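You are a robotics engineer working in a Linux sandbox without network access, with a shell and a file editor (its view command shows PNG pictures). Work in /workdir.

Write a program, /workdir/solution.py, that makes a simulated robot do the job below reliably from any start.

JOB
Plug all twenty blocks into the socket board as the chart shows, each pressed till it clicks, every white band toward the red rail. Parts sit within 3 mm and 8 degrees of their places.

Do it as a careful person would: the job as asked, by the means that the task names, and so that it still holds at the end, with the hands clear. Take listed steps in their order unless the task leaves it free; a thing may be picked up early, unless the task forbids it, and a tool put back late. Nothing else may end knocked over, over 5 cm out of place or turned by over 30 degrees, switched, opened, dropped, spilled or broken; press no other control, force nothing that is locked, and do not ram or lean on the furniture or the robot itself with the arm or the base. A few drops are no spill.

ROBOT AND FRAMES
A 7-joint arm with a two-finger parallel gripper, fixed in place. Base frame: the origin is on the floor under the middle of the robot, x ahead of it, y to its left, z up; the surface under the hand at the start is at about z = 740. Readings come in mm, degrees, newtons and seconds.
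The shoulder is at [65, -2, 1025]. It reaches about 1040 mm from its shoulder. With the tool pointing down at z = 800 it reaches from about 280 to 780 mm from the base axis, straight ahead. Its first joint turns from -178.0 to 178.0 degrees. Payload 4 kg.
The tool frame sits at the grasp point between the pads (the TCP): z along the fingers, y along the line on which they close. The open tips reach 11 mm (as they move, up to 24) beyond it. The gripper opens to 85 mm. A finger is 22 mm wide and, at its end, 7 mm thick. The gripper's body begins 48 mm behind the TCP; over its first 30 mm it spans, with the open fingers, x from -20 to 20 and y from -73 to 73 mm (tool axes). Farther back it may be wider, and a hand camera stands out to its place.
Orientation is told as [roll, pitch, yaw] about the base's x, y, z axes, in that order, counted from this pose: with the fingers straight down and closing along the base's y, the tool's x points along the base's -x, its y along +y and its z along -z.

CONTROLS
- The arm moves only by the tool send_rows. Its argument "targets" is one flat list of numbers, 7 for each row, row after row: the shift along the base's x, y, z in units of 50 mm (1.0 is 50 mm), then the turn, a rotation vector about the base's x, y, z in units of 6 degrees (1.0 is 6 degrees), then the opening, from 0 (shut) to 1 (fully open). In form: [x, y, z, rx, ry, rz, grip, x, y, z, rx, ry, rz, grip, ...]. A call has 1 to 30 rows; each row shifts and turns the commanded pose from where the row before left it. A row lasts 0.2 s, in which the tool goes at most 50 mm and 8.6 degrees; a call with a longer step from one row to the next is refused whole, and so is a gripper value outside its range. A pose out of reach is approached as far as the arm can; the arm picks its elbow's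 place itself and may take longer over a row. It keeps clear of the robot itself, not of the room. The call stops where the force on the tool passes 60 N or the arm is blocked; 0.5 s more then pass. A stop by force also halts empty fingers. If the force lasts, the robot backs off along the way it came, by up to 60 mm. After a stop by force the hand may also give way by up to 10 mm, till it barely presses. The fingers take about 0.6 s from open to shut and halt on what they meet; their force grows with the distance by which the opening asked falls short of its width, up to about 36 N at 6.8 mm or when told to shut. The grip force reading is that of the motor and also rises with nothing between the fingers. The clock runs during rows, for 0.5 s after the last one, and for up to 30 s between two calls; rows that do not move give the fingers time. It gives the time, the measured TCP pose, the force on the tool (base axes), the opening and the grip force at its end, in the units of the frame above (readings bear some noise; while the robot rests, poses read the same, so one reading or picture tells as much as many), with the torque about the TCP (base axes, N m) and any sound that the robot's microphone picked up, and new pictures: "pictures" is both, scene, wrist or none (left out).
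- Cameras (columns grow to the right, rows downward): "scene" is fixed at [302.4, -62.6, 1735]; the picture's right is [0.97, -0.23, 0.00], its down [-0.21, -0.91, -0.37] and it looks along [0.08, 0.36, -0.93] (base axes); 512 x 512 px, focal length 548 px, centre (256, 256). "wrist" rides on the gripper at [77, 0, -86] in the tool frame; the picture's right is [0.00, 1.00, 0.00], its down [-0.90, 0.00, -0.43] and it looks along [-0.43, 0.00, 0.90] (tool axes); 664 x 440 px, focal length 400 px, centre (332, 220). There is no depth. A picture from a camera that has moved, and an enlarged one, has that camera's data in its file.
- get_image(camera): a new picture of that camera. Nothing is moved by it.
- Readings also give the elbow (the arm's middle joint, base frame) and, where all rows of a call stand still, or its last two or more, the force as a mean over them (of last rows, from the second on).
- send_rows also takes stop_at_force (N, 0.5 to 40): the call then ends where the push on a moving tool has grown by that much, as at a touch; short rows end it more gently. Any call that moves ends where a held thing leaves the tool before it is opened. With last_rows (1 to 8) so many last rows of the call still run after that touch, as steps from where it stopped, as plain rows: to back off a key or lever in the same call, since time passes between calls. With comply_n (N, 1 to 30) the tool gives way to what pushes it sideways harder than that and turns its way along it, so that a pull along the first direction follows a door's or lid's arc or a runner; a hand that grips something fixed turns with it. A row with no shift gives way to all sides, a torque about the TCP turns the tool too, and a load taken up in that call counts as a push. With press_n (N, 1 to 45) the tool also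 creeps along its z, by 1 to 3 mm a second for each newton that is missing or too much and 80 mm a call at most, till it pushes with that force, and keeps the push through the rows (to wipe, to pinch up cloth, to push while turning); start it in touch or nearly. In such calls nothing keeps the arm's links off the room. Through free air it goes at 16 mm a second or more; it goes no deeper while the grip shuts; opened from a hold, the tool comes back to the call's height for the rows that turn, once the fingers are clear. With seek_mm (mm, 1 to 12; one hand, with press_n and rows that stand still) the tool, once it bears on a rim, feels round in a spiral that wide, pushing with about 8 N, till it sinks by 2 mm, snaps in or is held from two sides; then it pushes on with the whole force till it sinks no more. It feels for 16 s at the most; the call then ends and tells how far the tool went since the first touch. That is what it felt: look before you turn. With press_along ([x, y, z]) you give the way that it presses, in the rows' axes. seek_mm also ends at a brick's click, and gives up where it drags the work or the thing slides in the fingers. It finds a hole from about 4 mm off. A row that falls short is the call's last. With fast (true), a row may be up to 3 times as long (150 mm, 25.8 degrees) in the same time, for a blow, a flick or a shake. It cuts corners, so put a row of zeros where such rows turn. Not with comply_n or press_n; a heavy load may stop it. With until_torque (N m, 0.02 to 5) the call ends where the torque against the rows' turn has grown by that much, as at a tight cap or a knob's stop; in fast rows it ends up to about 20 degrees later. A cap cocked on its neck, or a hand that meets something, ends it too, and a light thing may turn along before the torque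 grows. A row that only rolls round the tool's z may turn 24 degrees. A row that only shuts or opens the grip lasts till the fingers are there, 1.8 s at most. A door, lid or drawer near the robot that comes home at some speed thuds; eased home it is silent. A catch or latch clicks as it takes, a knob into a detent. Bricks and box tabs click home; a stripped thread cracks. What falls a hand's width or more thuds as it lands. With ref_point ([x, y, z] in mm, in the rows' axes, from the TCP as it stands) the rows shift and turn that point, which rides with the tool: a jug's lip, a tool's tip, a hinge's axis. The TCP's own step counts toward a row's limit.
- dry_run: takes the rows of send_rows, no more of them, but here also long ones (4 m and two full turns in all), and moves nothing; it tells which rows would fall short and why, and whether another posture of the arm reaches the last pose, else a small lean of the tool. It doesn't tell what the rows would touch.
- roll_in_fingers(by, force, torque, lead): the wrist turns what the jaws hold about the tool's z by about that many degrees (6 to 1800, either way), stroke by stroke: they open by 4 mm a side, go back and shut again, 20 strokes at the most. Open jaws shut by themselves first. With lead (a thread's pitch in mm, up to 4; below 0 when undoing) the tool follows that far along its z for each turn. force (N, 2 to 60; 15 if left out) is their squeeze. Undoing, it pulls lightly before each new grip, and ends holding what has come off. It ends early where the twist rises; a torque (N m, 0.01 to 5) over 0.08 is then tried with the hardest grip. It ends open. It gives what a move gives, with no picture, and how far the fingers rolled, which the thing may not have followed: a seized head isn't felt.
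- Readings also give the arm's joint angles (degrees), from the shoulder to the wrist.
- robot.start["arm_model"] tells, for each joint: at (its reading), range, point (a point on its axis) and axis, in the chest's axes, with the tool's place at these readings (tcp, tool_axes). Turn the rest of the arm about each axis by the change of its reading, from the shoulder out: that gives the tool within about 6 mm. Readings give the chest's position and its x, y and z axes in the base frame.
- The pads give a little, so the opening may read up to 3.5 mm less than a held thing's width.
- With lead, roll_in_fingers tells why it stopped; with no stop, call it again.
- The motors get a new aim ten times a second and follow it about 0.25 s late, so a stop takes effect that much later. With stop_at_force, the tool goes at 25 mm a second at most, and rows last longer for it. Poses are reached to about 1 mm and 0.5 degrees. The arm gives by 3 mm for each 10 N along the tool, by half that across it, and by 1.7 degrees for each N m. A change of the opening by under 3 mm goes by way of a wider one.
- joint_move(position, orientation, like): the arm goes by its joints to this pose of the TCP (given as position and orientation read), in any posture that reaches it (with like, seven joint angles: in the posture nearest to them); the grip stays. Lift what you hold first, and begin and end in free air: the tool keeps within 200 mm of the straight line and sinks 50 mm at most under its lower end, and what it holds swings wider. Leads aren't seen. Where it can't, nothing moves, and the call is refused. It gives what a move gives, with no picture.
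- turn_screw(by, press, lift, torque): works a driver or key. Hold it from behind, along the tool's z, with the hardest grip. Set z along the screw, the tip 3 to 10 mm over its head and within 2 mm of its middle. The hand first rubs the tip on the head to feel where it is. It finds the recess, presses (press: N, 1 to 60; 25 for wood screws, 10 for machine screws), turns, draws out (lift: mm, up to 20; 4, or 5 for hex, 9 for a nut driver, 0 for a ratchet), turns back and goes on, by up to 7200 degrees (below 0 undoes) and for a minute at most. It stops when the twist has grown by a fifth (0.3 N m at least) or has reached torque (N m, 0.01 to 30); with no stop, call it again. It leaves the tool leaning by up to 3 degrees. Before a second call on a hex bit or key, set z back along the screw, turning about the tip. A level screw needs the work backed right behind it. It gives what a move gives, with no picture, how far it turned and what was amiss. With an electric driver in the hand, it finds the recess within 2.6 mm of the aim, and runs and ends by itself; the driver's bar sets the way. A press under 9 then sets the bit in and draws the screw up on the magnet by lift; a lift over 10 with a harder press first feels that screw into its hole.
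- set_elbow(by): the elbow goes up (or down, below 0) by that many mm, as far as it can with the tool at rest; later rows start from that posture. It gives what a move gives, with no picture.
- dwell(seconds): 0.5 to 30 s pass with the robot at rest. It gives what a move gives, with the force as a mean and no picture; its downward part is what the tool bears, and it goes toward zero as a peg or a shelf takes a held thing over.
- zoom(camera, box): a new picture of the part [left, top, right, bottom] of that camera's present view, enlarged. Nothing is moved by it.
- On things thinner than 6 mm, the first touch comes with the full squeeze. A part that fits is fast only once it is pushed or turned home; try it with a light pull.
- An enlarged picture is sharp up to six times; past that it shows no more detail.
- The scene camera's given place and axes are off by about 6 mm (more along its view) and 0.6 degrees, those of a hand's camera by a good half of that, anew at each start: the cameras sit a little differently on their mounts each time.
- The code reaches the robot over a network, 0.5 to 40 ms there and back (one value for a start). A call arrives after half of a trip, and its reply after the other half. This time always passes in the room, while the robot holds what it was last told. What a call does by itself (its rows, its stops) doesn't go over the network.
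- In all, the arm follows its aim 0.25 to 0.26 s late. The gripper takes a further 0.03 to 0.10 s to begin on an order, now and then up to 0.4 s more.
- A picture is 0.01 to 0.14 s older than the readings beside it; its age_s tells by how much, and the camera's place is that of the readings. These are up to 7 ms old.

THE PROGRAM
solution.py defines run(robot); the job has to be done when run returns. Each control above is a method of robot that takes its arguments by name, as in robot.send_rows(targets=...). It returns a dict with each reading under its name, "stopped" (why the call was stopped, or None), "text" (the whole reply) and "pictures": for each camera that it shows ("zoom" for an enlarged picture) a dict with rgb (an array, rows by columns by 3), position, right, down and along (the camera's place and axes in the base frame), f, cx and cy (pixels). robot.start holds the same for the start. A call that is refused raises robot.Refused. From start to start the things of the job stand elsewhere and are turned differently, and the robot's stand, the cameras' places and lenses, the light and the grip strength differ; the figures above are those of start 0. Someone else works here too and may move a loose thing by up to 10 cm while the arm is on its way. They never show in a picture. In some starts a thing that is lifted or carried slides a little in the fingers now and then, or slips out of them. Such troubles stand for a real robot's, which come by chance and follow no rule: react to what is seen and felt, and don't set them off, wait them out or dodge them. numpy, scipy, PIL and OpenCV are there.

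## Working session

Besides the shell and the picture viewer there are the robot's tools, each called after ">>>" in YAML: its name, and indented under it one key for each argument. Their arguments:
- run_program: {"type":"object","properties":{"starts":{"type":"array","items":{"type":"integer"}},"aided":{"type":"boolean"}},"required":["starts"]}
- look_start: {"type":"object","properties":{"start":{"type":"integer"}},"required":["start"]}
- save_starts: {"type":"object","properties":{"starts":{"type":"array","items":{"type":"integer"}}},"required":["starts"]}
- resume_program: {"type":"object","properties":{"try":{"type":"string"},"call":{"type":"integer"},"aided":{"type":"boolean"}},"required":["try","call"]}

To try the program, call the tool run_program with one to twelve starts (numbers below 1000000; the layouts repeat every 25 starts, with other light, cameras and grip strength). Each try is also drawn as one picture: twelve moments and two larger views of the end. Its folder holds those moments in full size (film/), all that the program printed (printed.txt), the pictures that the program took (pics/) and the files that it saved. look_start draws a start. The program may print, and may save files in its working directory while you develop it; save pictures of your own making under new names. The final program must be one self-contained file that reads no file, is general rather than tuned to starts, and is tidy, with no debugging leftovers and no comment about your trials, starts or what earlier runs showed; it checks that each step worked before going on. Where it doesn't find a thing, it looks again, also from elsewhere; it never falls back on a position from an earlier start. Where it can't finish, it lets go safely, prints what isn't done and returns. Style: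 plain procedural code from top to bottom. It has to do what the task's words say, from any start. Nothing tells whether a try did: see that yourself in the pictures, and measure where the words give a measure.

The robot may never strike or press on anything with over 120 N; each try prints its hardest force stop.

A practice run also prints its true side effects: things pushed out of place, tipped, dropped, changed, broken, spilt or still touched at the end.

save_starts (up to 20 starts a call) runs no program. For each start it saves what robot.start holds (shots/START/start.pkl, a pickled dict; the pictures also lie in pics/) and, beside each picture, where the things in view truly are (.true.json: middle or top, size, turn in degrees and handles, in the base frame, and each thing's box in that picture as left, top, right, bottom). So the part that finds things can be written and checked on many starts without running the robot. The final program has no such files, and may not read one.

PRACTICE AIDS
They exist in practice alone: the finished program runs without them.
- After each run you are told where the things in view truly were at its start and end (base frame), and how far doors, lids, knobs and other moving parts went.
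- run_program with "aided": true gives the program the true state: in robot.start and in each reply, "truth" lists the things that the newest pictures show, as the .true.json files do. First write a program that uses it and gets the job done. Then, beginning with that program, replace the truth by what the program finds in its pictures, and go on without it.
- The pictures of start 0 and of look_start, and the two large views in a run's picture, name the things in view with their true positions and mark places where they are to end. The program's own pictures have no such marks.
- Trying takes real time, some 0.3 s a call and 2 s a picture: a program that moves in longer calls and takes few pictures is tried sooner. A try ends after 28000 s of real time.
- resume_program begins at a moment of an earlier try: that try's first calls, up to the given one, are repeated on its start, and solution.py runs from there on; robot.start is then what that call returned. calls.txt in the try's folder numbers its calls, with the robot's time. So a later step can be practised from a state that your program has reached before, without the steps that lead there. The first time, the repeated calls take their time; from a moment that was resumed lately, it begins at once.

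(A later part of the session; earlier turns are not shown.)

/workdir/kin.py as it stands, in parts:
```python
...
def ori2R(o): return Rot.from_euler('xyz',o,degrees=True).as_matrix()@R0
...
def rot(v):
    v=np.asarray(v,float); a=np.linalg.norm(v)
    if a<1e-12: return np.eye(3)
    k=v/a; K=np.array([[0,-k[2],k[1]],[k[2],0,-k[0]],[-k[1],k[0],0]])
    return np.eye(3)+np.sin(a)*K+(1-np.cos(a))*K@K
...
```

>>> run_program:
  starts: [0,25,50,75]

```text
start 0: the program ran to its end; ended at 76 s after 44 calls; force stops 0; side effects: none; picture: runs/005_start0/film.png
truly, at the start (base frame, mm): toggle block middle [650.0, 241.0, 763.0], turned -86.0 degrees; resistor block middle [625.0, 169.0, 758.0], turned -42.0 degrees; diode block middle [351.0, 457.0, 758.0], turned 138.0 degrees; red lamp block middle [322.0, 103.0, 749.0], turned 24.0 degrees; push button block middle [384.0, 158.0, 759.0], turned -158.0 degrees; link block middle [582.0, 12.0, 757.0], turned -19.0 degrees; power resistor block middle [90.0, 319.0, 749.0], turned 131.0 degrees; green lamp block middle [588.0, 369.0, 761.0], turned 19.0 degrees; toggle block middle [277.0, 584.0, 763.0], turned 44.0 degrees; dimmer block middle [425.0, 529.0, 762.0], turned 34.0 degrees; resistor block middle [565.0, 161.0, 758.0], turned 52.0 degrees; yellow lamp block middle [101.0, 371.0, 761.0], turned 127.0 degrees; push button block middle [589.0, 117.0, 759.0], turned -62.0 degrees; diode block middle [303.0, 184.0, 758.0], turned 151.0 degrees; link block middle [230.0, 247.0, 757.0], turned -155.0 degrees; buzzer block middle [158.0, 450.0, 760.0], turned 129.0 degrees
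truly, at the end (base frame, mm): toggle block middle [650.0, 241.0, 763.0], turned -86.0 degrees; resistor block middle [625.0, 169.0, 758.0], turned -42.0 degrees; diode block middle [351.0, 457.0, 758.0], turned 138.0 degrees; red lamp block middle [322.0, 103.0, 749.0], turned 24.0 degrees; push button block middle [384.0, 158.0, 759.0], turned -158.0 degrees; link block middle [582.0, 12.0, 757.0], turned -19.0 degrees; green lamp block middle [588.0, 369.0, 761.0], turned 19.0 degrees; resistor block middle [565.0, 161.0, 758.0], turned 52.0 degrees; yellow lamp block middle [101.0, 371.0, 761.0], turned 127.0 degrees; push button block middle [589.0, 117.0, 759.0], turned -62.0 degrees; diode block middle [303.0, 184.0, 758.0], turned 151.0 degrees; link block middle [230.0, 247.0, 757.0], turned -155.0 degrees; light sensor block middle [532.0, 77.0, 757.0], turned 100.0 degrees; bulb block middle [476.0, 505.0, 764.0], turned 26.0 degrees; circuit chart middle [635.0, 553.0, 873.0], turned -41.0 degrees; red lead plug middle [637.0, 105.0, 746.0], turned -45.0 degrees
8] [0.1 0.2 0.2] [44.6, 35.2, -1.5, 90.9, 0.8, 54.0, 88.9] fk [ 0.1 -0.2 -0.1] None
mv real 0.3 t 37.2 err [-0.2 -0.8  0.1] [0.1 0.3 0.2] [44.5, 35.0, -1.6, 91.0, 0.8, 54.1, 89.0] fk [-0.1  0.6  0.3] None
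img 0.7043137550354004 dict_keys(['stopped', 'text', 'taken', 'pictures'])
[ 48.6  32.2  -0.   92.2  12.1  54.2 -85.6]
jm real 4.0 t 46.7 err [-0.2  0.2 -0.2] [-0.2  0.1 -0. ] [49.3, 32.4, 0.9, 91.9, 11.5, 54.5, -85.1] fk [-0.3  0.5 -0.2] None
dw real 0.9 t 47.7 err [-0.2  0.3 -0.1] [-0.2  0.1  0.1] [49.3, 32.3, 0.9, 91.9, 11.5, 54.5, -85.1] fk [-0.2  0.6  0.6] None
mv real 0.3 t 48.4 err [-0.2  0.3 -0.1] [ 0.3 -0.1  0.1] [49.1, 32.1, 0.8, 92.4, 11.4, 53.8, -85.0] fk [-0.3  0.4 -0.1] None
mv real 0.4 t 49.1 err [ 0.6 -0.8  0.3] [-0.2  0.1  0.1] [49.1, 32.3, 0.9, 92.0, 11.5, 54.4, -84.9] fk [-0.   0.2 -0.3] None
img 1.0543968677520752 dict_keys(['stopped', 'text', 'taken', 'pictures'])
[ 35.4  20.2   0.  120.8 -32.9  18.9  54. ]
jm real 3.4 t 56.8 err [-0.1  0.   0. ] [ 0.   0.1 -0.1] [33.6, 20.3, -2.2, 120.8, -30.9, 18.5, 52.1] fk [-0.5 -0.4 -0.5] None
dw real 0.8 t 57.8 err [-0.2  0.1  0. ] [ 0.   0.1 -0.1] [33.6, 20.3, -2.2, 120.8, -30.9, 18.5, 52.1] fk [-0.4 -0.5 -0.5] None
mv real 0.4 t 58.5 err [-0.2  0.1 -0.1] [ 0.   0.1 -0.1] [33.6, 20.3, -2.2, 120.8, -30.9, 18.5, 52.0] fk [-0.4 -0.5 -0.4] None
mv real 0.5 t 59.3 err [-0.2  0.1  0. ] [ 0.   0.1 -0.1] [33.6, 20.3, -2.2, 120.8, -30.9, 18.5, 52.1] fk [-0.4 -0.5 -0.5] None
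img 1.1231505870819092 dict_keys(['stopped', 'text', 'taken', 'pictures'])
[43.2 34.6 -0.  90.7  0.  54.7 91.8]
jm real 1.3 t 61.9 err [ 0.4  0.1 -0.2] [ 0.1  0.2 -0.1] [41.6, 34.8, -2.4, 90.5, 1.5, 54.9, 90.6] fk [-0.5 -0.1 -0.2] None
[0.5, 0, 0] [ 0.  -0.1  0.1]
[0.5, 0, 0] [ 0.9 -0.3  0.4]
[0.5, 0, 0] [ 1.2 -0.2 -0.1]
[-0.5, 0, 0] [-1.3  0.4 -0.2]
[-0.5, 0, 0] [ 0.2 -0.1  0.1]
[0, 0.3, 0] [-1.1  0.1 -0.1]
[0, 0.3, 0] [0.1 0.  0.1]
[0, 0.3, 0] [ 0.  -0.1 -0.1]
[0, 0, -30] [  0.2  -0.4 -31. ]
[0, 0, 0] [-0.5  0.1  0.2]
[0, 0, 30] [ 0.9 -0.2 30.5]
60 60.0 0.1 70.8
40 40.0 0.0 71.7
34 33.7 0.2 72.7
26 25.9 0.1 73.6
18 18.2 0.1 74.5
0 0.0 27.3 75.5
{'stopped': None, 'text': 'would fall short: row 1 (row 1: joint 4 at its end (1 is at the shoulder); short by 230.0 mm and 0.0 degrees; no clear posture reaches the last pose from here)', 'would fall short': 'row 1 (row 1: joint 4 at its end (1 is at the shoulder); short by 230.0 mm and 0.0 degrees; no clear posture reaches the last pose from here)', 'pictures': {}}
wall 1797873934.4965925

start 25: the program ran to its end; ended at 76 s after 44 calls; force stops 0; side effects: none; picture: runs/005_start25/film.png
truly, at the start (base frame, mm): toggle block middle [650.0, 241.0, 763.0], turned -86.0 degrees; resistor block middle [625.0, 169.0, 758.0], turned -42.0 degrees; diode block middle [351.0, 457.0, 758.0], turned 138.0 degrees; red lamp block middle [322.0, 103.0, 749.0], turned 24.0 degrees; push button block middle [384.0, 158.0, 759.0], turned -158.0 degrees; link block middle [582.0, 12.0, 757.0], turned -19.0 degrees; power resistor block middle [90.0, 319.0, 749.0], turned 131.0 degrees; green lamp block middle [588.0, 369.0, 761.0], turned 19.0 degrees; toggle block middle [277.0, 584.0, 763.0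], turned 44.0 degrees; dimmer block middle [425.0, 529.0, 762.0], turned 34.0 degrees; resistor block middle [565.0, 161.0, 758.0], turned 52.0 degrees; yellow lamp block middle [101.0, 371.0, 761.0], turned 127.0 degrees; push button block middle [589.0, 117.0, 759.0], turned -62.0 degrees; diode block middle [303.0, 184.0, 758.0], turned 151.0 degrees; link block middle [230.0, 247.0, 757.0], turned -155.0 degrees; buzzer block middle [158.0, 450.0, 760.0], turned 129.0 degrees
truly, at the end (base frame, mm): toggle block middle [650.0, 241.0, 763.0], turned -86.0 degrees; resistor block middle [625.0, 169.0, 758.0], turned -42.0 degrees; red lamp block middle [322.0, 103.0, 749.0], turned 24.0 degrees; push button block middle [384.0, 158.0, 759.0], turned -158.0 degrees; link block middle [582.0, 12.0, 757.0], turned -19.0 degrees; green lamp block middle [588.0, 369.0, 761.0], turned 19.0 degrees; toggle block middle [277.0, 584.0, 763.0], turned 44.0 degrees; resistor block middle [565.0, 161.0, 758.0], turned 52.0 degrees; push button block middle [589.0, 117.0, 759.0], turned -62.0 degrees; diode block middle [303.0, 184.0, 758.0], turned 151.0 degrees; buzzer block middle [158.0, 450.0, 760.0], turned 129.0 degrees; light sensor block middle [532.0, 77.0, 757.0], turned 100.0 degrees; power resistor block middle [232.0, 528.0, 760.0], turned 162.0 degrees; capacitor block middle [337.0, 647.0, 764.0], turned -163.0 degrees; bulb block middle [476.0, 505.0, 764.0], turned 26.0 degrees; circuit chart middle [635.0, 553.0, 873.0], turned -41.0 degrees
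 err [ 0.1 -0.2  0.3] [0.1 0.3 0.3] [44.0, 35.0, -2.3, 91.0, 1.2, 54.0, 88.8] fk [0.  0.3 0.3] None
mv real 0.4 t 37.5 err [-0.1  0.7 -0.4] [ 0.1 -0.2 -0.2] [44.6, 35.0, -1.9, 91.2, 1.5, 53.7, 87.8] fk [-0.2 -0.3 -0. ] None
img 0.7631816864013672 dict_keys(['stopped', 'text', 'taken', 'pictures'])
[ 48.6  32.2  -0.   92.1  12.1  54.2 -85.6]
jm real 3.6 t 46.9 err [-0.4  0.5  0.1] [-0.3 -0.1  0.3] [49.1, 32.3, 0.3, 92.1, 12.2, 54.3, -85.5] fk [-0.5  0.5 -0.3] None
dw real 1.0 t 48.0 err [-0.4  0.5  0.2] [-0.3 -0.1  0.3] [49.1, 32.3, 0.3, 92.1, 12.2, 54.3, -85.5] fk [-0.5  0.5 -0.4] None
mv real 0.4 t 48.7 err [ 0.2 -1.  -0.9] [ 0.4  0.1 -0.2] [48.4, 32.1, 0.2, 92.5, 11.6, 53.8, -85.2] fk [-0.1 -0.4  0.1] None
mv real 0.4 t 49.5 err [-0.4  0.5  0.4] [-0.3 -0.2 -0.2] [49.2, 32.3, 0.5, 92.0, 12.1, 54.5, -85.9] fk [-0.3 -0.1 -0.1] None
img 1.0605945587158203 dict_keys(['stopped', 'text', 'taken', 'pictures'])
[ 35.4  20.2   0.  120.8 -32.9  18.9  54. ]
jm real 3.3 t 57.2 err [0.  0.3 0.6] [-0.  -0.1  0.2] [32.8, 20.3, -3.3, 120.6, -29.2, 18.3, 50.7] fk [ 0.6 -0.3 -0.1] None
dw real 0.8 t 58.2 err [0.  0.3 0.4] [-0.  -0.1  0.2] [32.8, 20.3, -3.3, 120.6, -29.2, 18.3, 50.7] fk [ 0.6 -0.3  0.1] None
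mv real 0.4 t 58.9 err [-0.3 -0.5 -0.6] [-0.  -0.1  0.2] [32.5, 20.4, -3.6, 120.8, -29.4, 18.1, 51.0] fk [ 0.1 -0.2 -0.3] None
mv real 0.4 t 59.7 err [0.2 0.1 0.5] [-0.  -0.1 -0.3] [33.3, 20.2, -2.9, 120.7, -29.1, 18.2, 49.9] fk [-0.  -0.1  0.1] None
img 1.014434814453125 dict_keys(['stopped', 'text', 'taken', 'pictures'])
[43.2 34.6 -0.  90.7 -0.  54.7 91.8]
jm real 1.3 t 62.4 err [-0.1  0.3  0. ] [-0.   0.1  0.1] [41.4, 34.8, -2.8, 90.5, 1.9, 54.9, 90.2] fk [ 0.1 -0.4 -0.3] None
[0.5, 0, 0] [ 0.2 -0.4  0.3]
[0.5, 0, 0] [ 1.1 -0.3 -0.2]
[0.5, 0, 0] [-0.1  0.  -0.2]
[-0.5, 0, 0] [0.  0.  0.1]
[-0.5, 0, 0] [0. 0. 0.]
[0, 0.3, 0] [-0.6  1.6  0.1]
[0, 0.3, 0] [ 0.  -0.2 -0.2]
[0, 0.3, 0] [0.  0.  0.1]
[0, 0, -30] [ -0.8   0.  -29.5]
[0, 0, 0] [-0.2 -0.2  0.2]
[0, 0, 30] [ 0.7  0.7 29.5]
60 60.2 0.0 71.5
40 40.0 0.2 72.4
34 34.0 0.1 73.4
26 25.9 0.1 74.3
18 18.0 0.0 75.1
0 0.0 17.6 76.1
{'stopped': None, 'text': 'would fall short: row 1 (row 1: joint 4 at its end (1 is at the shoulder); short by 230.0 mm and 0.0 degrees; no clear posture reaches the last pose from here)', 'would fall short': 'row 1 (row 1: joint 4 at its end (1 is at the shoulder); short by 230.0 mm and 0.0 degrees; no clear posture reaches the last pose from here)', 'pictures': {}}
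wall 1797873934.1874924

start 50: the program ran to its end; ended at 76 s after 44 calls; force stops 0; side effects: none; picture: runs/005_start50/film.png
truly, at the start (base frame, mm): toggle block middle [650.0, 241.0, 763.0], turned -86.0 degrees; resistor block middle [625.0, 169.0, 758.0], turned -42.0 degrees; diode block middle [351.0, 457.0, 758.0], turned 138.0 degrees; red lamp block middle [322.0, 103.0, 749.0], turned 24.0 degrees; push button block middle [384.0, 158.0, 759.0], turned -158.0 degrees; link block middle [582.0, 12.0, 757.0], turned -19.0 degrees; power resistor block middle [90.0, 319.0, 749.0], turned 131.0 degrees; green lamp block middle [588.0, 369.0, 761.0], turned 19.0 degrees; toggle block middle [277.0, 584.0, 763.0], turned 44.0 degrees; dimmer block middle [425.0, 529.0, 762.0], turned 34.0 degrees; resistor block middle [565.0, 161.0, 758.0], turned 52.0 degrees; yellow lamp block middle [101.0, 371.0, 761.0], turned 127.0 degrees; push button block middle [589.0, 117.0, 759.0], turned -62.0 degrees; diode block middle [303.0, 184.0, 758.0], turned 151.0 degrees; link block middle [230.0, 247.0, 757.0], turned -155.0 degrees; buzzer block middle [158.0, 450.0, 760.0], turned 129.0 degrees
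truly, at the end (base frame, mm): toggle block middle [650.0, 241.0, 763.0], turned -86.0 degrees; resistor block middle [625.0, 169.0, 758.0], turned -42.0 degrees; diode block middle [351.0, 457.0, 758.0], turned 138.0 degrees; red lamp block middle [322.0, 103.0, 749.0], turned 24.0 degrees; push button block middle [384.0, 158.0, 759.0], turned -158.0 degrees; link block middle [582.0, 12.0, 757.0], turned -19.0 degrees; power resistor block middle [90.0, 319.0, 749.0], turned 131.0 degrees; green lamp block middle [588.0, 369.0, 761.0], turned 19.0 degrees; resistor block middle [565.0, 161.0, 758.0], turned 52.0 degrees; yellow lamp block middle [101.0, 371.0, 761.0], turned 127.0 degrees; push button block middle [589.0, 117.0, 759.0], turned -62.0 degrees; diode block middle [303.0, 184.0, 758.0], turned 151.0 degrees; link block middle [230.0, 247.0, 757.0], turned -155.0 degrees; buzzer block middle [158.0, 450.0, 760.0], turned 129.0 degrees; light sensor block middle [532.0, 77.0, 757.0], turned 100.0 degrees; bulb block middle [476.0, 505.0, 764.0], turned 26.0 degrees
2 -0.2  0. ] [-0.1  0.  -0.1] [44.5, 35.1, -2.0, 91.0, 1.5, 54.0, 87.9] fk [-0.1  0.4 -0.5] None
mv real 0.4 t 37.1 err [ 0.7  0.1 -0.1] [0.4 0.2 0.4] [43.9, 35.0, -2.4, 91.1, 1.3, 53.7, 88.8] fk [0.3 0.2 0.2] None
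img 0.7663161754608154 dict_keys(['stopped', 'text', 'taken', 'pictures'])
[ 48.6  32.2  -0.   92.1  12.1  54.3 -85.6]
jm real 3.5 t 46.6 err [ 0.1 -0.6  0.2] [ 0.  -0.1  0. ] [49.3, 32.1, 1.0, 92.4, 11.7, 53.9, -85.2] fk [ 0.2  0.  -0.2] None
dw real 1.1 t 47.6 err [ 0.  -0.6  0. ] [ 0.  -0.1  0. ] [49.3, 32.1, 0.9, 92.4, 11.7, 53.9, -85.2] fk [-0.3  0.6 -0.1] None
mv real 0.4 t 48.3 err [-0.5  0.7 -0.5] [-0.1  0.2  0.1] [49.2, 32.4, 0.8, 91.9, 11.4, 54.4, -85.0] fk [-0.1  0.5 -0.1] None
mv real 0.4 t 49.0 err [1.4 0.3 0.8] [ 0.  -0.1  0. ] [49.2, 32.2, 0.9, 92.1, 11.6, 54.1, -85.0] fk [-0.6  0.2 -0.4] None
img 1.1259260177612305 dict_keys(['stopped', 'text', 'taken', 'pictures'])
[ 35.4  20.2   0.  120.8 -32.9  18.9  54. ]
jm real 3.2 t 56.7 err [-0.2  0.3 -0.1] [ 0.1  0.  -0.3] [33.9, 20.3, -2.1, 120.8, -30.9, 18.3, 51.8] fk [-0.3  0.4 -0.3] None
dw real 0.8 t 57.7 err [-0.3  0.3 -0.2] [ 0.1  0.  -0.3] [33.9, 20.3, -2.1, 120.8, -30.9, 18.3, 51.8] fk [-0.2  0.4 -0.2] None
mv real 0.4 t 58.5 err [ 0.3 -0.5 -0.4] [0.1 0.  0.2] [33.1, 20.3, -2.6, 120.7, -31.0, 18.5, 52.7] fk [0.4 0.1 0.6] None
mv real 0.5 t 59.2 err [-0.2  0.7  0.6] [-0.4 -0.2  0.2] [34.7, 20.2, -1.3, 120.5, -29.8, 18.9, 51.1] fk [-0.5 -0.4 -0.4] None
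img 1.0398247241973877 dict_keys(['stopped', 'text', 'taken', 'pictures'])
[43.2 34.6 -0.  90.7 -0.  54.7 91.8]
jm real 1.0 t 61.9 err [ 0.2  0.2 -0.4] [0.  0.  0.1] [41.6, 34.7, -2.4, 90.7, 1.6, 54.6, 90.5] fk [ 0.3 -0.5 -0.2] None
[0.5, 0, 0] [ 0.2 -0.9  1.3]
[0.5, 0, 0] [ 0.   0.1 -0.1]
[0.5, 0, 0] [ 1.   0.4 -0.1]
[-0.5, 0, 0] [-0.1  0.  -0.1]
[-0.5, 0, 0] [-1.1 -0.5 -0.2]
[0, 0.3, 0] [-0.2  1.2 -0.6]
[0, 0.3, 0] [ 0.8  0.2 -0.3]
[0, 0.3, 0] [-0.2  0.  -0.1]
[0, 0, -30] [  1.   -0.3 -29.7]
[0, 0, 0] [-0.1  0.2  0.6]
[0, 0, 30] [-0.1  0.8 31.8]
60 60.1 0.0 70.8
40 39.8 0.0 71.9
34 34.1 0.0 72.9
26 26.0 0.1 73.8
18 18.4 0.0 74.8
0 0.1 27.2 75.7
{'stopped': None, 'text': 'would fall short: row 1 (row 1: joint 4 at its end (1 is at the shoulder); short by 231.0 mm and 0.0 degrees; no clear posture reaches the last pose from here)', 'would fall short': 'row 1 (row 1: joint 4 at its end (1 is at the shoulder); short by 231.0 mm and 0.0 degrees; no clear posture reaches the last pose from here)', 'pictures': {}}
wall 1797873934.287555

start 75: the program ran to its end; ended at 89 s after 44 calls; force stops 0; side effects: none; picture: runs/005_start75/film.png
truly, at the start (base frame, mm): toggle block middle [650.0, 241.0, 763.0], turned -86.0 degrees; resistor block middle [625.0, 169.0, 758.0], turned -42.0 degrees; diode block middle [351.0, 457.0, 758.0], turned 138.0 degrees; red lamp block middle [322.0, 103.0, 749.0], turned 24.0 degrees; push button block middle [384.0, 158.0, 759.0], turned -158.0 degrees; link block middle [582.0, 12.0, 757.0], turned -19.0 degrees; power resistor block middle [90.0, 319.0, 749.0], turned 131.0 degrees; green lamp block middle [588.0, 369.0, 761.0], turned 19.0 degrees; toggle block middle [277.0, 584.0, 763.0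], turned 44.0 degrees; dimmer block middle [425.0, 529.0, 762.0], turned 34.0 degrees; resistor block middle [565.0, 161.0, 758.0], turned 52.0 degrees; yellow lamp block middle [101.0, 371.0, 761.0], turned 127.0 degrees; push button block middle [589.0, 117.0, 759.0], turned -62.0 degrees; diode block middle [303.0, 184.0, 758.0], turned 151.0 degrees; buzzer block middle [158.0, 450.0, 760.0], turned 129.0 degrees; light sensor block middle [532.0, 77.0, 757.0], turned 100.0 degrees
truly, at the end (base frame, mm): toggle block middle [650.0, 241.0, 763.0], turned -86.0 degrees; resistor block middle [625.0, 169.0, 758.0], turned -42.0 degrees; diode block middle [351.0, 457.0, 758.0], turned 138.0 degrees; red lamp block middle [322.0, 103.0, 749.0], turned 24.0 degrees; push button block middle [384.0, 158.0, 759.0], turned -158.0 degrees; link block middle [582.0, 12.0, 757.0], turned -19.0 degrees; power resistor block middle [90.0, 319.0, 749.0], turned 131.0 degrees; green lamp block middle [588.0, 369.0, 761.0], turned 19.0 degrees; toggle block middle [277.0, 584.0, 763.0], turned 44.0 degrees; dimmer block middle [425.0, 529.0, 762.0], turned 34.0 degrees; resistor block middle [565.0, 161.0, 758.0], turned 52.0 degrees; yellow lamp block middle [101.0, 371.0, 761.0], turned 127.0 degrees; push button block middle [589.0, 117.0, 759.0], turned -62.0 degrees; diode block middle [303.0, 184.0, 758.0], turned 151.0 degrees; buzzer block middle [158.0, 450.0, 760.0], turned 129.0 degrees; light sensor block middle [532.0, 77.0, 757.0], turned 100.0 degrees
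4 t 48.7 err [-0.5  0.7  1. ] [-0.1  0.4  0. ] [44.5, 35.2, -1.7, 90.4, 0.9, 54.8, 88.6] fk [0.9 0.1 0.4] None
mv real 0.4 t 49.4 err [-0.2  0.3 -1.4] [ 0.  -0.1  0. ] [44.8, 35.0, -1.5, 91.4, 1.3, 53.5, 88.2] fk [ 0.4 -0.8  0. ] None
img 0.8764135837554932 dict_keys(['stopped', 'text', 'taken', 'pictures'])
[ 48.6  32.2  -0.   92.2  12.1  54.2 -85.6]
jm real 3.8 t 58.9 err [-0.3  0.1  0.3] [0.1 0.2 0.2] [49.1, 32.2, 0.9, 92.2, 11.3, 54.2, -84.7] fk [-0.  -0.5 -0.5] None
dw real 0.7 t 60.0 err [-0.2  0.1  0.2] [0.1 0.2 0.2] [49.1, 32.2, 0.9, 92.2, 11.3, 54.2, -84.7] fk [-0.1 -0.5 -0.4] None
mv real 0.4 t 60.7 err [ 0.8 -0.6 -0.8] [-0.3 -0.3 -0.3] [49.6, 32.3, 1.3, 92.2, 11.7, 54.1, -85.5] fk [-0.1  0.3  0.2] None
mv real 0.4 t 61.5 err [-0.1  0.6  0.8] [0.1 0.2 0.3] [49.1, 32.2, 0.9, 92.0, 11.3, 54.3, -84.6] fk [ 0.6 -0.1 -0.1] None
img 0.6751813888549805 dict_keys(['stopped', 'text', 'taken', 'pictures'])
[ 35.4  20.2   0.  120.8 -32.9  18.9  54. ]
jm real 3.9 t 69.2 err [ 0.3  0.1 -0.2] [ 0.   0.1 -0.1] [33.3, 20.4, -2.7, 120.7, -30.1, 18.4, 51.3] fk [-0.5 -0.1 -0.7] None
dw real 1.0 t 70.2 err [ 0.2  0.2 -0.3] [ 0.   0.1 -0.1] [33.3, 20.4, -2.7, 120.7, -30.1, 18.4, 51.3] fk [-0.4 -0.2 -0.6] None
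mv real 0.4 t 71.0 err [0.2 0.1 0.7] [-0.   0.1 -0.1] [33.4, 20.2, -2.6, 120.6, -30.0, 18.6, 51.1] fk [-0.3  0.4  0.2] None
mv real 0.4 t 71.7 err [-0.2 -0.1 -0.1] [ 0.   0.1 -0.1] [33.2, 20.3, -2.7, 120.7, -30.1, 18.4, 51.3] fk [ 0.7 -0.3  0. ] None
img 1.0100908279418945 dict_keys(['stopped', 'text', 'taken', 'pictures'])
[43.2 34.6 -0.  90.8 -0.  54.7 91.8]
jm real 1.2 t 74.4 err [-0.2  0.   0. ] [0.1 0.2 0. ] [41.4, 34.7, -2.6, 90.6, 1.6, 54.8, 90.5] fk [ 0.7 -0.3  0. ] None
[0.5, 0, 0] [1.7 0.  0. ]
[0.5, 0, 0] [-0.2  0.  -0.2]
[0.5, 0, 0] [0.  0.  0.1]
[-0.5, 0, 0] [0. 0. 0.]
[-0.5, 0, 0] [-1.7 -0.1 -0.1]
[0, 0.3, 0] [0.2 0.1 0.2]
[0, 0.3, 0] [0.6 1.1 0.1]
[0, 0.3, 0] [-0.2 -0.1 -0.2]
[0, 0, -30] [ -0.5  -0.7 -31.4]
[0, 0, 0] [ 0.  -0.2 -0.8]
[0, 0, 30] [ 0.4  3.  33. ]
60 60.2 0.1 83.8
40 39.9 0.1 84.8
34 34.4 0.0 85.7
26 25.6 0.1 86.7
18 18.0 0.1 87.7
0 0.0 32.4 88.6
{'stopped': None, 'text': 'would fall short: row 1 (row 1: joint 4 at its end (1 is at the shoulder); short by 231.0 mm and 0.0 degrees; no clear posture reaches the last pose from here)', 'would fall short': 'row 1 (row 1: joint 4 at its end (1 is at the shoulder); short by 231.0 mm and 0.0 degrees; no clear posture reaches the last pose from here)', 'pictures': {}}
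wall 1797873939.0719023
```

```bash
cd /workdir; grep wall runs/*/printed.txt; ls runs
```

```text
runs/005_start0/printed.txt:wall 1797873890.1218407 /workdir/runs/005_start0 2 posix.uname_result(sysname='Linux', nodename='vm', release='6.18.44-fc-v4215', version='#1 SMP PREEMPT_DYNAMIC @0', machine='x86_64')
runs/005_start0/printed.txt:wall 1797873934.4965925
runs/005_start25/printed.txt:wall 1797873889.638704 /workdir/runs/005_start25 2 posix.uname_result(sysname='Linux', nodename='vm', release='6.18.44-fc-v4215', version='#1 SMP PREEMPT_DYNAMIC @0', machine='x86_64')
runs/005_start25/printed.txt:wall 1797873934.1874924
runs/005_start50/printed.txt:wall 1797873889.6342282 /workdir/runs/005_start50 2 posix.uname_result(sysname='Linux', nodename='vm', release='6.18.44-fc-v4215', version='#1 SMP PREEMPT_DYNAMIC @0', machine='x86_64')
runs/005_start50/printed.txt:wall 1797873934.287555
runs/005_start75/printed.txt:wall 1797873889.631566 /workdir/runs/005_start75 2 posix.uname_result(sysname='Linux', nodename='vm', release='6.18.44-fc-v4215', version='#1 SMP PREEMPT_DYNAMIC @0', machine='x86_64')
runs/005_start75/printed.txt:wall 1797873939.0719023
002_start1
004_start0
005_start0
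005_start25
005_start50
005_start75
```

```bash
cd /workdir; cat > cal0.py <<'E'
import pickle,numpy as np,cv2,sys
from kin import *
from scipy.optimize import least_squares
def rings(rgb):
    g=rgb.min(2).astype(np.float32)
    bg=cv2.morphologyEx(g,cv2.MORPH_OPEN,np.ones((9,9),np.uint8))
    th=g-cv2.GaussianBlur(g,(0,0),5)
    m=(th>12).astype(np.uint8)
    n,lab,st,ce=cv2.connectedComponentsWithStats(1-m,connectivity=4)
    out=[]
    for i in range(1,n):
        x,y,w,h,a=st[i]
        if 8<a<250 and 0.6<w/h<1.7 and a>0.6*w*h and x>8 and y>8 and x+w<655 and y+h<432:
            sub=g[y-2:y+h+2,x-2:x+w+2]; ms=cv2.dilate((lab[y-2:y+h+2,x-2:x+w+2]==i).astype(np.uint8),np.ones((3,3),np.uint8))>0
            lo,hi=sub[ms].min(),np.percentile(sub[ms],85)
            if hi-lo<50: continue
            wt=np.clip((0.25*lo+0.75*hi-sub)/(0.5*(hi-lo)),0,1)*ms
            Y,X=np.mgrid[y-2:y+h+2,x-2:x+w+2]
            out.append([(wt*X).sum()/wt.sum()+.5,(wt*Y).sum()/wt.sum()+.5])
    return np.array(out)
def camRt(p): return np.array([p['right'],p['down'],p['along']]).T,np.array(p['position'])
def back(p,uv,z):
    R,t=camRt(p); d=np.c_[(uv-[p['cx'],p['cy']])/p['f'],np.ones(len(uv))]@R.T
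    return t+d*((z-t[2])/d[:,2])[:,None]
for s in [0,25,50,75]:
    L=pickle.load(open(f'runs/005_start{s}/log.pkl','rb'))
    pics=[z['pictures']['wrist'] for r,z in L[1:6]]
    if s==0: print(L[1][1]['taken'],L[1][1]['text'])
    uv=[rings(p['rgb']) for p in pics]
    P=[back(p,u,760) for p,u in zip(pics,uv)]
    def grid(b):
        c,r,k=np.meshgrid(np.arange(5)-2,np.arange(4)-1.5,[-.5,.5],indexing='ij')
        return np.c_[(r*b[4]+k*b[5]).ravel(),(c*b[6]).ravel(),0*c.ravel()]@rot([b[7],b[8],b[3]]).T+b[:3]
    best=None
    A=P[0]
    for yaw in np.radians(np.arange(40,60,1.)):
      for dx in range(-30,31,3):
        for dy in range(-30,31,3):
            b=np.r_[420+dx,335+dy,760,yaw,42,16,38,0,0]; G=grid(b)
            sc=np.minimum(np.linalg.norm(G[:,None]-A[None],axis=2).min(1),6).sum()
            if best is None or sc<best[0]: best=(sc,b)
    b=best[1]; x=np.r_[b,np.zeros(8)]
    def pr(x,p):
        R,t=camRt(p); t=t+R@x[9:12]; R=R@rot(x[12:15]); d=(grid(x[:9])-t)@R
        n=d[:,:2]/d[:,2:]; n=n*(1+x[16]*(n**2).sum(1,keepdims=True))
        return n*p['f']*(1+x[15])+[p['cx'],p['cy']]
    for tol in [14,8,3,1.5]:
        M=[]
        for p,u in zip(pics,uv):
            D=np.linalg.norm(pr(x,p)[:,None]-u[None],axis=2); ok=D.min(1)<tol; M.append((ok,u[D.argmin(1)][ok]))
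        f=lambda x:np.concatenate([(pr(x,p)[ok]-u).ravel() for p,(ok,u) in zip(pics,M)])
        r=least_squares(f,x,loss='soft_l1',x_scale='jac'); x=r.x
    print(s,[int(m[0].sum()) for m in M],'rms',r.fun.std().round(3),'board',x[:3].round(2),np.degrees(x[3]).round(2),x[4:7].round(2),np.degrees(x[7:9]).round(2),'cam',x[9:12].round(2),np.degrees(x[12:15]).round(2),x[15:].round(4))
    for (rr,z) in L[1:3]:
        R,t=camRt(z['pictures']['wrist']); Rt=ori2R(rr['orientation']); print('   ',(Rt.T@(t-rr['position'])).round(2),(Rt.T@R).round(4).ravel(),z['pictures']['wrist']['f'])
E
python3 cal0.py; python3 - <<'E'
import pickle,cv2,numpy as np
L=pickle.load(open('/workdir/runs/005_start0/log.pkl','rb'))
ims=[z['pictures']['wrist']['rgb'][...,::-1] for r,z in L[6:]]
cv2.imwrite('/workdir/v/a.png',np.vstack([np.hstack(ims[2:4]),np.hstack(ims[4:6])]))
E
```

```text
 taken
0 [20, 20, 20, 19, 20] rms 0.099 board [413.34 349.45 759.23] 45.18 [34.33 15.42 41.8 ] [0.02 0.04] cam [-4.3  -0.51  2.35] [-0.06  0.22  0.09] [ 0.0047 -0.0012]
    [ 77.1   -0.5  -86.21] [ 4.000e-04 -9.027e-01 -4.303e-01  1.000e+00  4.000e-04  1.000e-04
 -0.000e+00 -4.303e-01  9.027e-01] 399.9
    [ 7.755e+01  1.000e-02 -8.636e+01] [ 6.000e-04 -9.031e-01 -4.296e-01  1.000e+00 -1.000e-04  1.600e-03
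 -1.500e-03 -4.297e-01  9.030e-01] 399.9
25 [15, 14, 14, 15, 14] rms 0.145 board [400.59 336.47 759.98] 45.05 [43.66 12.66 41.99] [ 0.   -0.04] cam [ 0.16  5.15 -9.19] [ 0.33  0.18 -0.01] [-0.0026  0.001 ]
    [ 76.68  -0.5  -84.26] [ 0.0014 -0.9021 -0.4314  1.      0.001   0.0016 -0.0011 -0.4314  0.9021] 399.9
    [ 7.693e+01  8.000e-02 -8.454e+01] [ 2.0000e-04 -9.0280e-01 -4.3000e-01  1.0001e+00  5.0000e-04 -7.0000e-04
  8.0000e-04 -4.3000e-01  9.0280e-01] 399.9
50 [20, 20, 20, 20, 20] rms 0.253 board [413.74 350.37 759.76] 45.63 [34.62 15.55 42.16] [-0.15 -0.04] cam [-0.26  1.37  4.64] [-0.29  0.05 -0.59] [-0.0035 -0.0015]
    [ 77.     0.66 -85.95] [-2.000e-04 -9.026e-01 -4.307e-01  1.000e+00  5.000e-04 -1.600e-03
  1.700e-03 -4.306e-01  9.026e-01] 399.9
    [ 76.18   0.14 -86.2 ] [ 9.000e-04 -9.030e-01 -4.297e-01  1.000e+00  1.100e-03 -2.000e-04
  7.000e-04 -4.297e-01  9.030e-01] 399.9
75 [20, 20, 20, 20, 20] rms 0.127 board [414.22 350.14 760.49] 44.83 [34.54 15.52 42.04] [ 0.07 -0.02] cam [-0.51  2.97  8.9 ] [0.09 0.02 0.19] [-0.0023  0.    ]
    [ 76.27  -0.2  -86.46] [ 3.000e-04 -9.024e-01 -4.307e-01  1.000e+00  1.000e-04  6.000e-04
 -5.000e-04 -4.308e-01  9.025e-01] 399.9
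    [ 76.65  -0.42 -86.17] [-6.000e-04 -9.024e-01 -4.311e-01  1.000e+00 -6.000e-04 -3.000e-04
  0.000e+00 -4.311e-01  9.024e-01] 399.9
```

View /workdir/v/a.png

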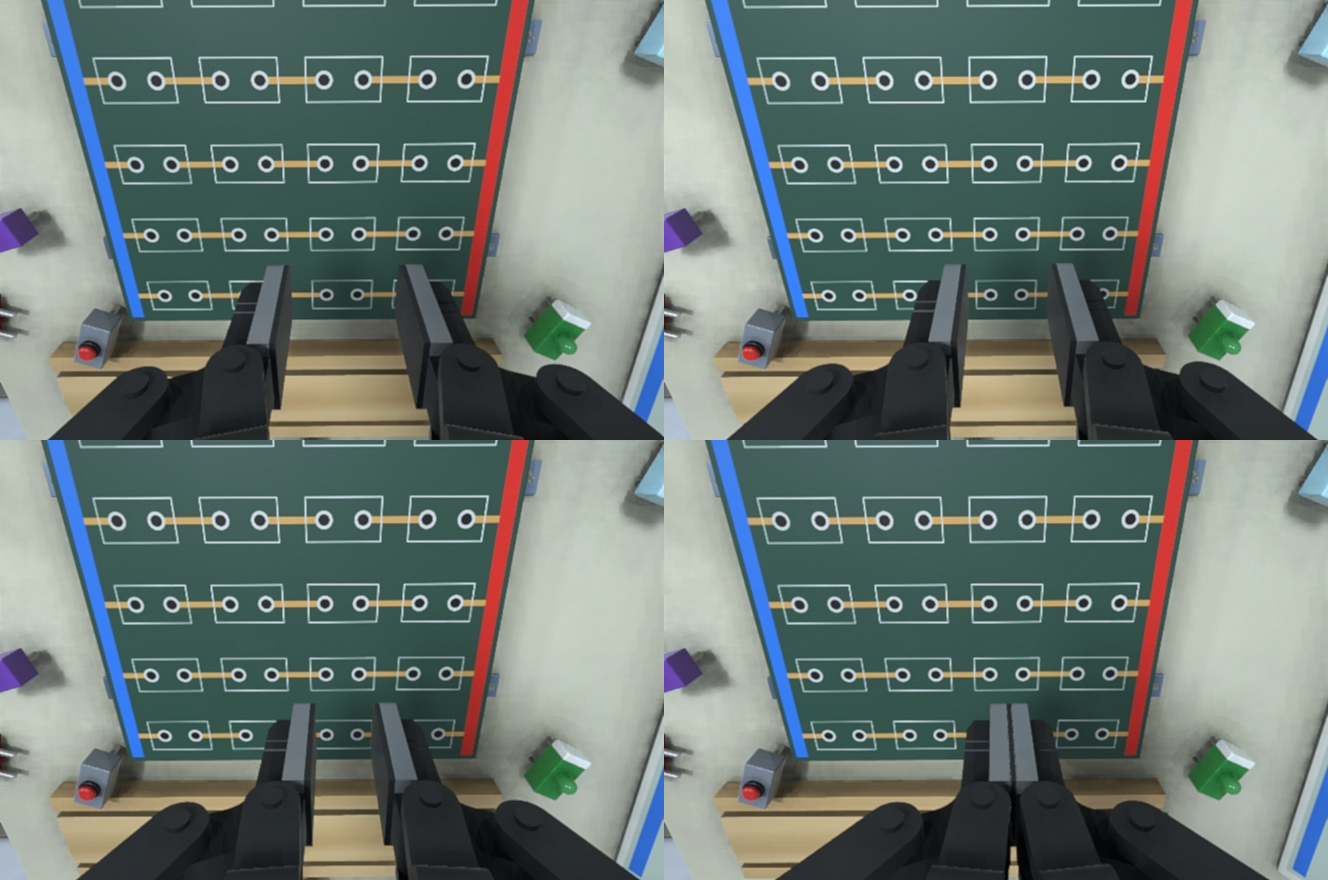

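```bash
cd /workdir; sed -i 's/yaw,42,16,38,0,0/yaw,50,19,42,0,0/' cal0.py; python3 cal0.py | grep rms; cat >> cal0.py <<'E'
    for (rr,z) in L[6:]:
        R,t=camRt(z['pictures']['wrist']); Rt=ori2R(rr['orientation']); print('   same call',(Rt.T@(t-rr['position'])).round(2),np.degrees(Rot.from_matrix(Rt.T@R).as_euler('xyz')).round(2),rr['position'],t)
E
python3 cal0.py | grep same | head -14; python3 - <<'E'
import pickle,numpy as np,sys
sys.path.insert(0,'/workdir')
from kin import *
for s in range(0,40,3):
    st=pickle.load(open(f'/workdir/shots/{s}/start.pkl','rb')); p=st['pictures']['wrist']; Rt=ori2R(st['orientation'])
    R=np.array([p['right'],p['down'],p['along']]).T
    print(s,(Rt.T@(p['position']-np.array(st['position']))).round(1),np.degrees(Rot.from_matrix(Rt.T@R).as_euler('xyz')).round(2),p['f'],p['rgb'].shape,st['pictures']['scene']['f'],st['pictures']['scene']['position'],st['chest position'])
E
```

```text
0 [40, 37, 38, 39, 38] rms 0.098 board [395.8  331.82 759.23] 45.15 [49.77 18.91 41.81] [0.02 0.04] cam [-4.36 -0.56  2.31] [-0.06  0.23  0.13] [0.0044 0.0004]
25 [40, 37, 38, 38, 38] rms 0.136 board [396.08 331.99 760.05] 45.01 [50.07 19.03 42.04] [ 0.02 -0.04] cam [ 0.23  5.2  -9.08] [0.34 0.16 0.03] [-0.0045 -0.0004]
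50 [40, 37, 38, 39, 38] rms 0.254 board [396.22 332.6  759.76] 45.3 [50.03 19.01 42.04] [-0.12 -0.01] cam [-0.24  1.34  4.72] [-0.3   0.05 -0.24] [-0.0011  0.0005]
75 [40, 37, 38, 40, 38] rms 0.136 board [396.47 332.49 760.48] 44.82 [50.08 19.03 42.06] [ 0.09 -0.02] cam [-0.62  2.82  9.1 ] [0.05 0.05 0.2 ] [-0.0037  0.0006]
   same call [ 76.46  -0.35 -86.23] [-2.546e+01 -6.000e-02  9.003e+01] [420.8, 339.5, 878.7] [366.8 393.2 965.2]
   same call [ 76.46  -0.35 -86.23] [-2.546e+01 -6.000e-02  9.003e+01] [420.8, 339.5, 878.7] [366.8 393.2 965.2]
   same call [ 76.53  -0.42 -86.23] [-2.546e+01 -6.000e-02  9.002e+01] [420.8, 339.5, 878.7] [366.7 393.2 965.2]
   same call [ 76.53  -0.42 -86.23] [-2.546e+01 -6.000e-02  9.002e+01] [420.8, 339.5, 878.7] [366.7 393.2 965.2]
   same call [ 76.46  -0.35 -86.23] [-2.546e+01 -6.000e-02  9.003e+01] [420.8, 339.5, 878.7] [366.8 393.2 965.2]
   same call [ 76.46  -0.35 -86.23] [-2.546e+01 -6.000e-02  9.003e+01] [420.8, 339.5, 878.7] [366.8 393.2 965.2]
   same call [ 76.15  -0.35 -84.8 ] [-2.544e+01  5.000e-02  8.995e+01] [420.6, 341.7, 880.2] [366.6 395.4 965. ]
   same call [ 76.15  -0.35 -84.9 ] [-2.544e+01  5.000e-02  8.995e+01] [420.6, 341.7, 880.2] [366.6 395.4 965.1]
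   same call [ 76.15  -0.35 -84.9 ] [-2.545e+01  5.000e-02  8.995e+01] [420.6, 341.7, 880.2] [366.6 395.4 965.1]
   same call [ 76.15  -0.35 -84.9 ] [-2.545e+01  5.000e-02  8.995e+01] [420.6, 341.7, 880.2] [366.6 395.4 965.1]
   same call [ 76.15  -0.35 -84.9 ] [-2.545e+01  5.000e-02  8.995e+01] [420.6, 341.7, 880.2] [366.6 395.4 965.1]
   same call [ 76.15  -0.35 -84.9 ] [-2.545e+01  5.000e-02  8.995e+01] [420.6, 341.7, 880.2] [366.6 395.4 965.1]
   same call [ 77.     0.65 -86.2 ] [-2.551e+01 -2.000e-02  8.998e+01] [421.5, 341.5, 882.2] [367.3 396.2 968.4]
   same call [ 77.     0.65 -86.2 ] [-2.551e+01 -1.000e-02  8.998e+01] [421.5, 341.5, 882.2] [367.3 396.2 968.4]
0 [ 76.9  -0.6 -86.2] [-2.546e+01 -1.000e-02  8.999e+01] 399.9 (440, 664, 3) 547.5 [ 302.4  -62.6 1735. ] [-0.1, -0.1, 1024.8]
3 [ 76.8  -0.6 -86.2] [-25.54  -0.11  90.04] 399.9 (440, 664, 3) 566.9 [ 101.3  205.9 1762.5] [-0.3, 0.0, 1025.0]
6 [ 77.    0.  -86.4] [-2.554e+01  3.000e-02  9.007e+01] 399.9 (440, 664, 3) 488.4 [ 296.5  -37.1 1794.1] [-0.1, 0.0, 1024.9]
9 [ 76.7   0.6 -86. ] [-2.558e+01  5.000e-02  9.003e+01] 399.9 (440, 664, 3) 471.9 [ 160.8  203.  1749.6] [0.0, -0.1, 1024.9]
12 [ 76.6  -0.8 -86.4] [-25.56   0.09  89.97] 399.9 (440, 664, 3) 429.8 [ 414.9 -108.3 1760.5] [-0.1, -0.3, 1024.8]
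15 [ 76.6  -0.4 -86.3] [-2.554e+01 -2.000e-02  8.995e+01] 399.9 (440, 664, 3) 576.0 [  86.2  293.3 1726.8] [0.1, -0.0, 1024.8]
18 [ 76.7   0.2 -86.5] [-2.548e+01 -3.000e-02  8.998e+01] 399.9 (440, 664, 3) 461.3 [  95.8  392.1 1763.7] [-0.0, 0.1, 1024.8]
21 [ 76.4   0.3 -85.2] [-2.544e+01  3.000e-02  9.000e+01] 399.9 (440, 664, 3) 434.6 [ 390.7   16.8 1767.9] [0.0, 0.1, 1024.7]
24 [ 77.2  -0.6 -86.3] [-2.551e+01 -2.000e-02  9.001e+01] 399.9 (440, 664, 3) 488.6 [ 494.4  -29.6 1714.8] [0.0, -0.0, 1024.9]
27 [ 77.4  -0.1 -86.2] [-2.549e+01 -2.000e-02  9.005e+01] 399.9 (440, 664, 3) 703.4 [ -23.3  390.6 2088.6] [-0.1, -0.0, 1024.9]
30 [ 76.9   0.5 -86.2] [-25.52  -0.12  90.01] 399.9 (440, 664, 3) 595.7 [ 306.5   81.8 1778.9] [0.1, 0.1, 1024.9]
33 [ 77.   -0.5 -86.4] [-2.545e+01  1.000e-02  9.001e+01] 399.9 (440, 664, 3) 497.8 [ 351.2  208.8 1782.6] [-0.0, 0.0, 1024.8]
36 [ 77.4   0.4 -85.8] [-2.558e+01  4.000e-02  9.007e+01] 399.9 (440, 664, 3) 703.4 [ 262.5  -36.3 2124.2] [0.0, -0.0, 1024.9]
39 [ 77.1  -0.7 -86.1] [-25.64   0.09  89.98] 399.9 (440, 664, 3) 554.8 [ 361.4   81.8 1779. ] [-0.1, 0.0, 1024.9]
```

```bash
cd /workdir; cat > geo.py <<'E'
import pickle,numpy as np,cv2,sys
from kin import *
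def camRt(p): return np.array([p['right'],p['down'],p['along']]).T,np.array(p['position'])
def fixcam(p,x):
    R,t=camRt(p); q=dict(p); q['t']=t+R@x[:3]; q['R']=R@rot(np.radians(x[3:])); return q
def pj(p,P):
    d=(P-p['t'])@p['R']; return d[...,:2]/d[...,2:]*p['f']+[p['cx']-.5,p['cy']-.5]
def plane(p,O,U,V,us,vs):
    P=O+us[None,:,None]*U+vs[:,None,None]*V
    uv=pj(p,P).astype(np.float32); return cv2.remap(p['rgb'],uv[...,0],uv[...,1],cv2.INTER_CUBIC)
def gridlines(im,us,vs,step):
    im=im.copy()
    for u in np.arange(np.ceil(us.min()/step)*step,us.max(),step):
        i=int(np.argmin(abs(us-u))); im[::6,i]=(255,0,255); cv2.putText(im,'%g'%u,(i+1,10),0,0.35,(255,255,0),1)
    for v in np.arange(np.ceil(vs.min()/step)*step,vs.max(),step):
        i=int(np.argmin(abs(vs-v))); im[i,::6]=(255,0,255); cv2.putText(im,'%g'%v,(0,i-1),0,0.35,(255,255,0),1)
    return im
E
python3 - <<'E'
import sys; sys.path.insert(0,'/workdir')
from geo import *
L=pickle.load(open('/workdir/runs/005_start0/log.pkl','rb'))
x=np.array([-4.36,-0.56,2.31,-0.06,0.23,0.13])
p=fixcam(L[1][1]['pictures']['wrist'],x)
Rb=rot([0,0,np.radians(45.1)])
us=np.arange(-260,260,0.36); vs=np.arange(170,-170,-0.36)
im=plane(p,np.array([395.8,331.8,759.3]),-Rb[:,1],Rb[:,0],us,vs)
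cv2.imwrite('/workdir/v/a.png',gridlines(im,us,vs,20)[...,::-1])
E
```

```text
(no output)
```

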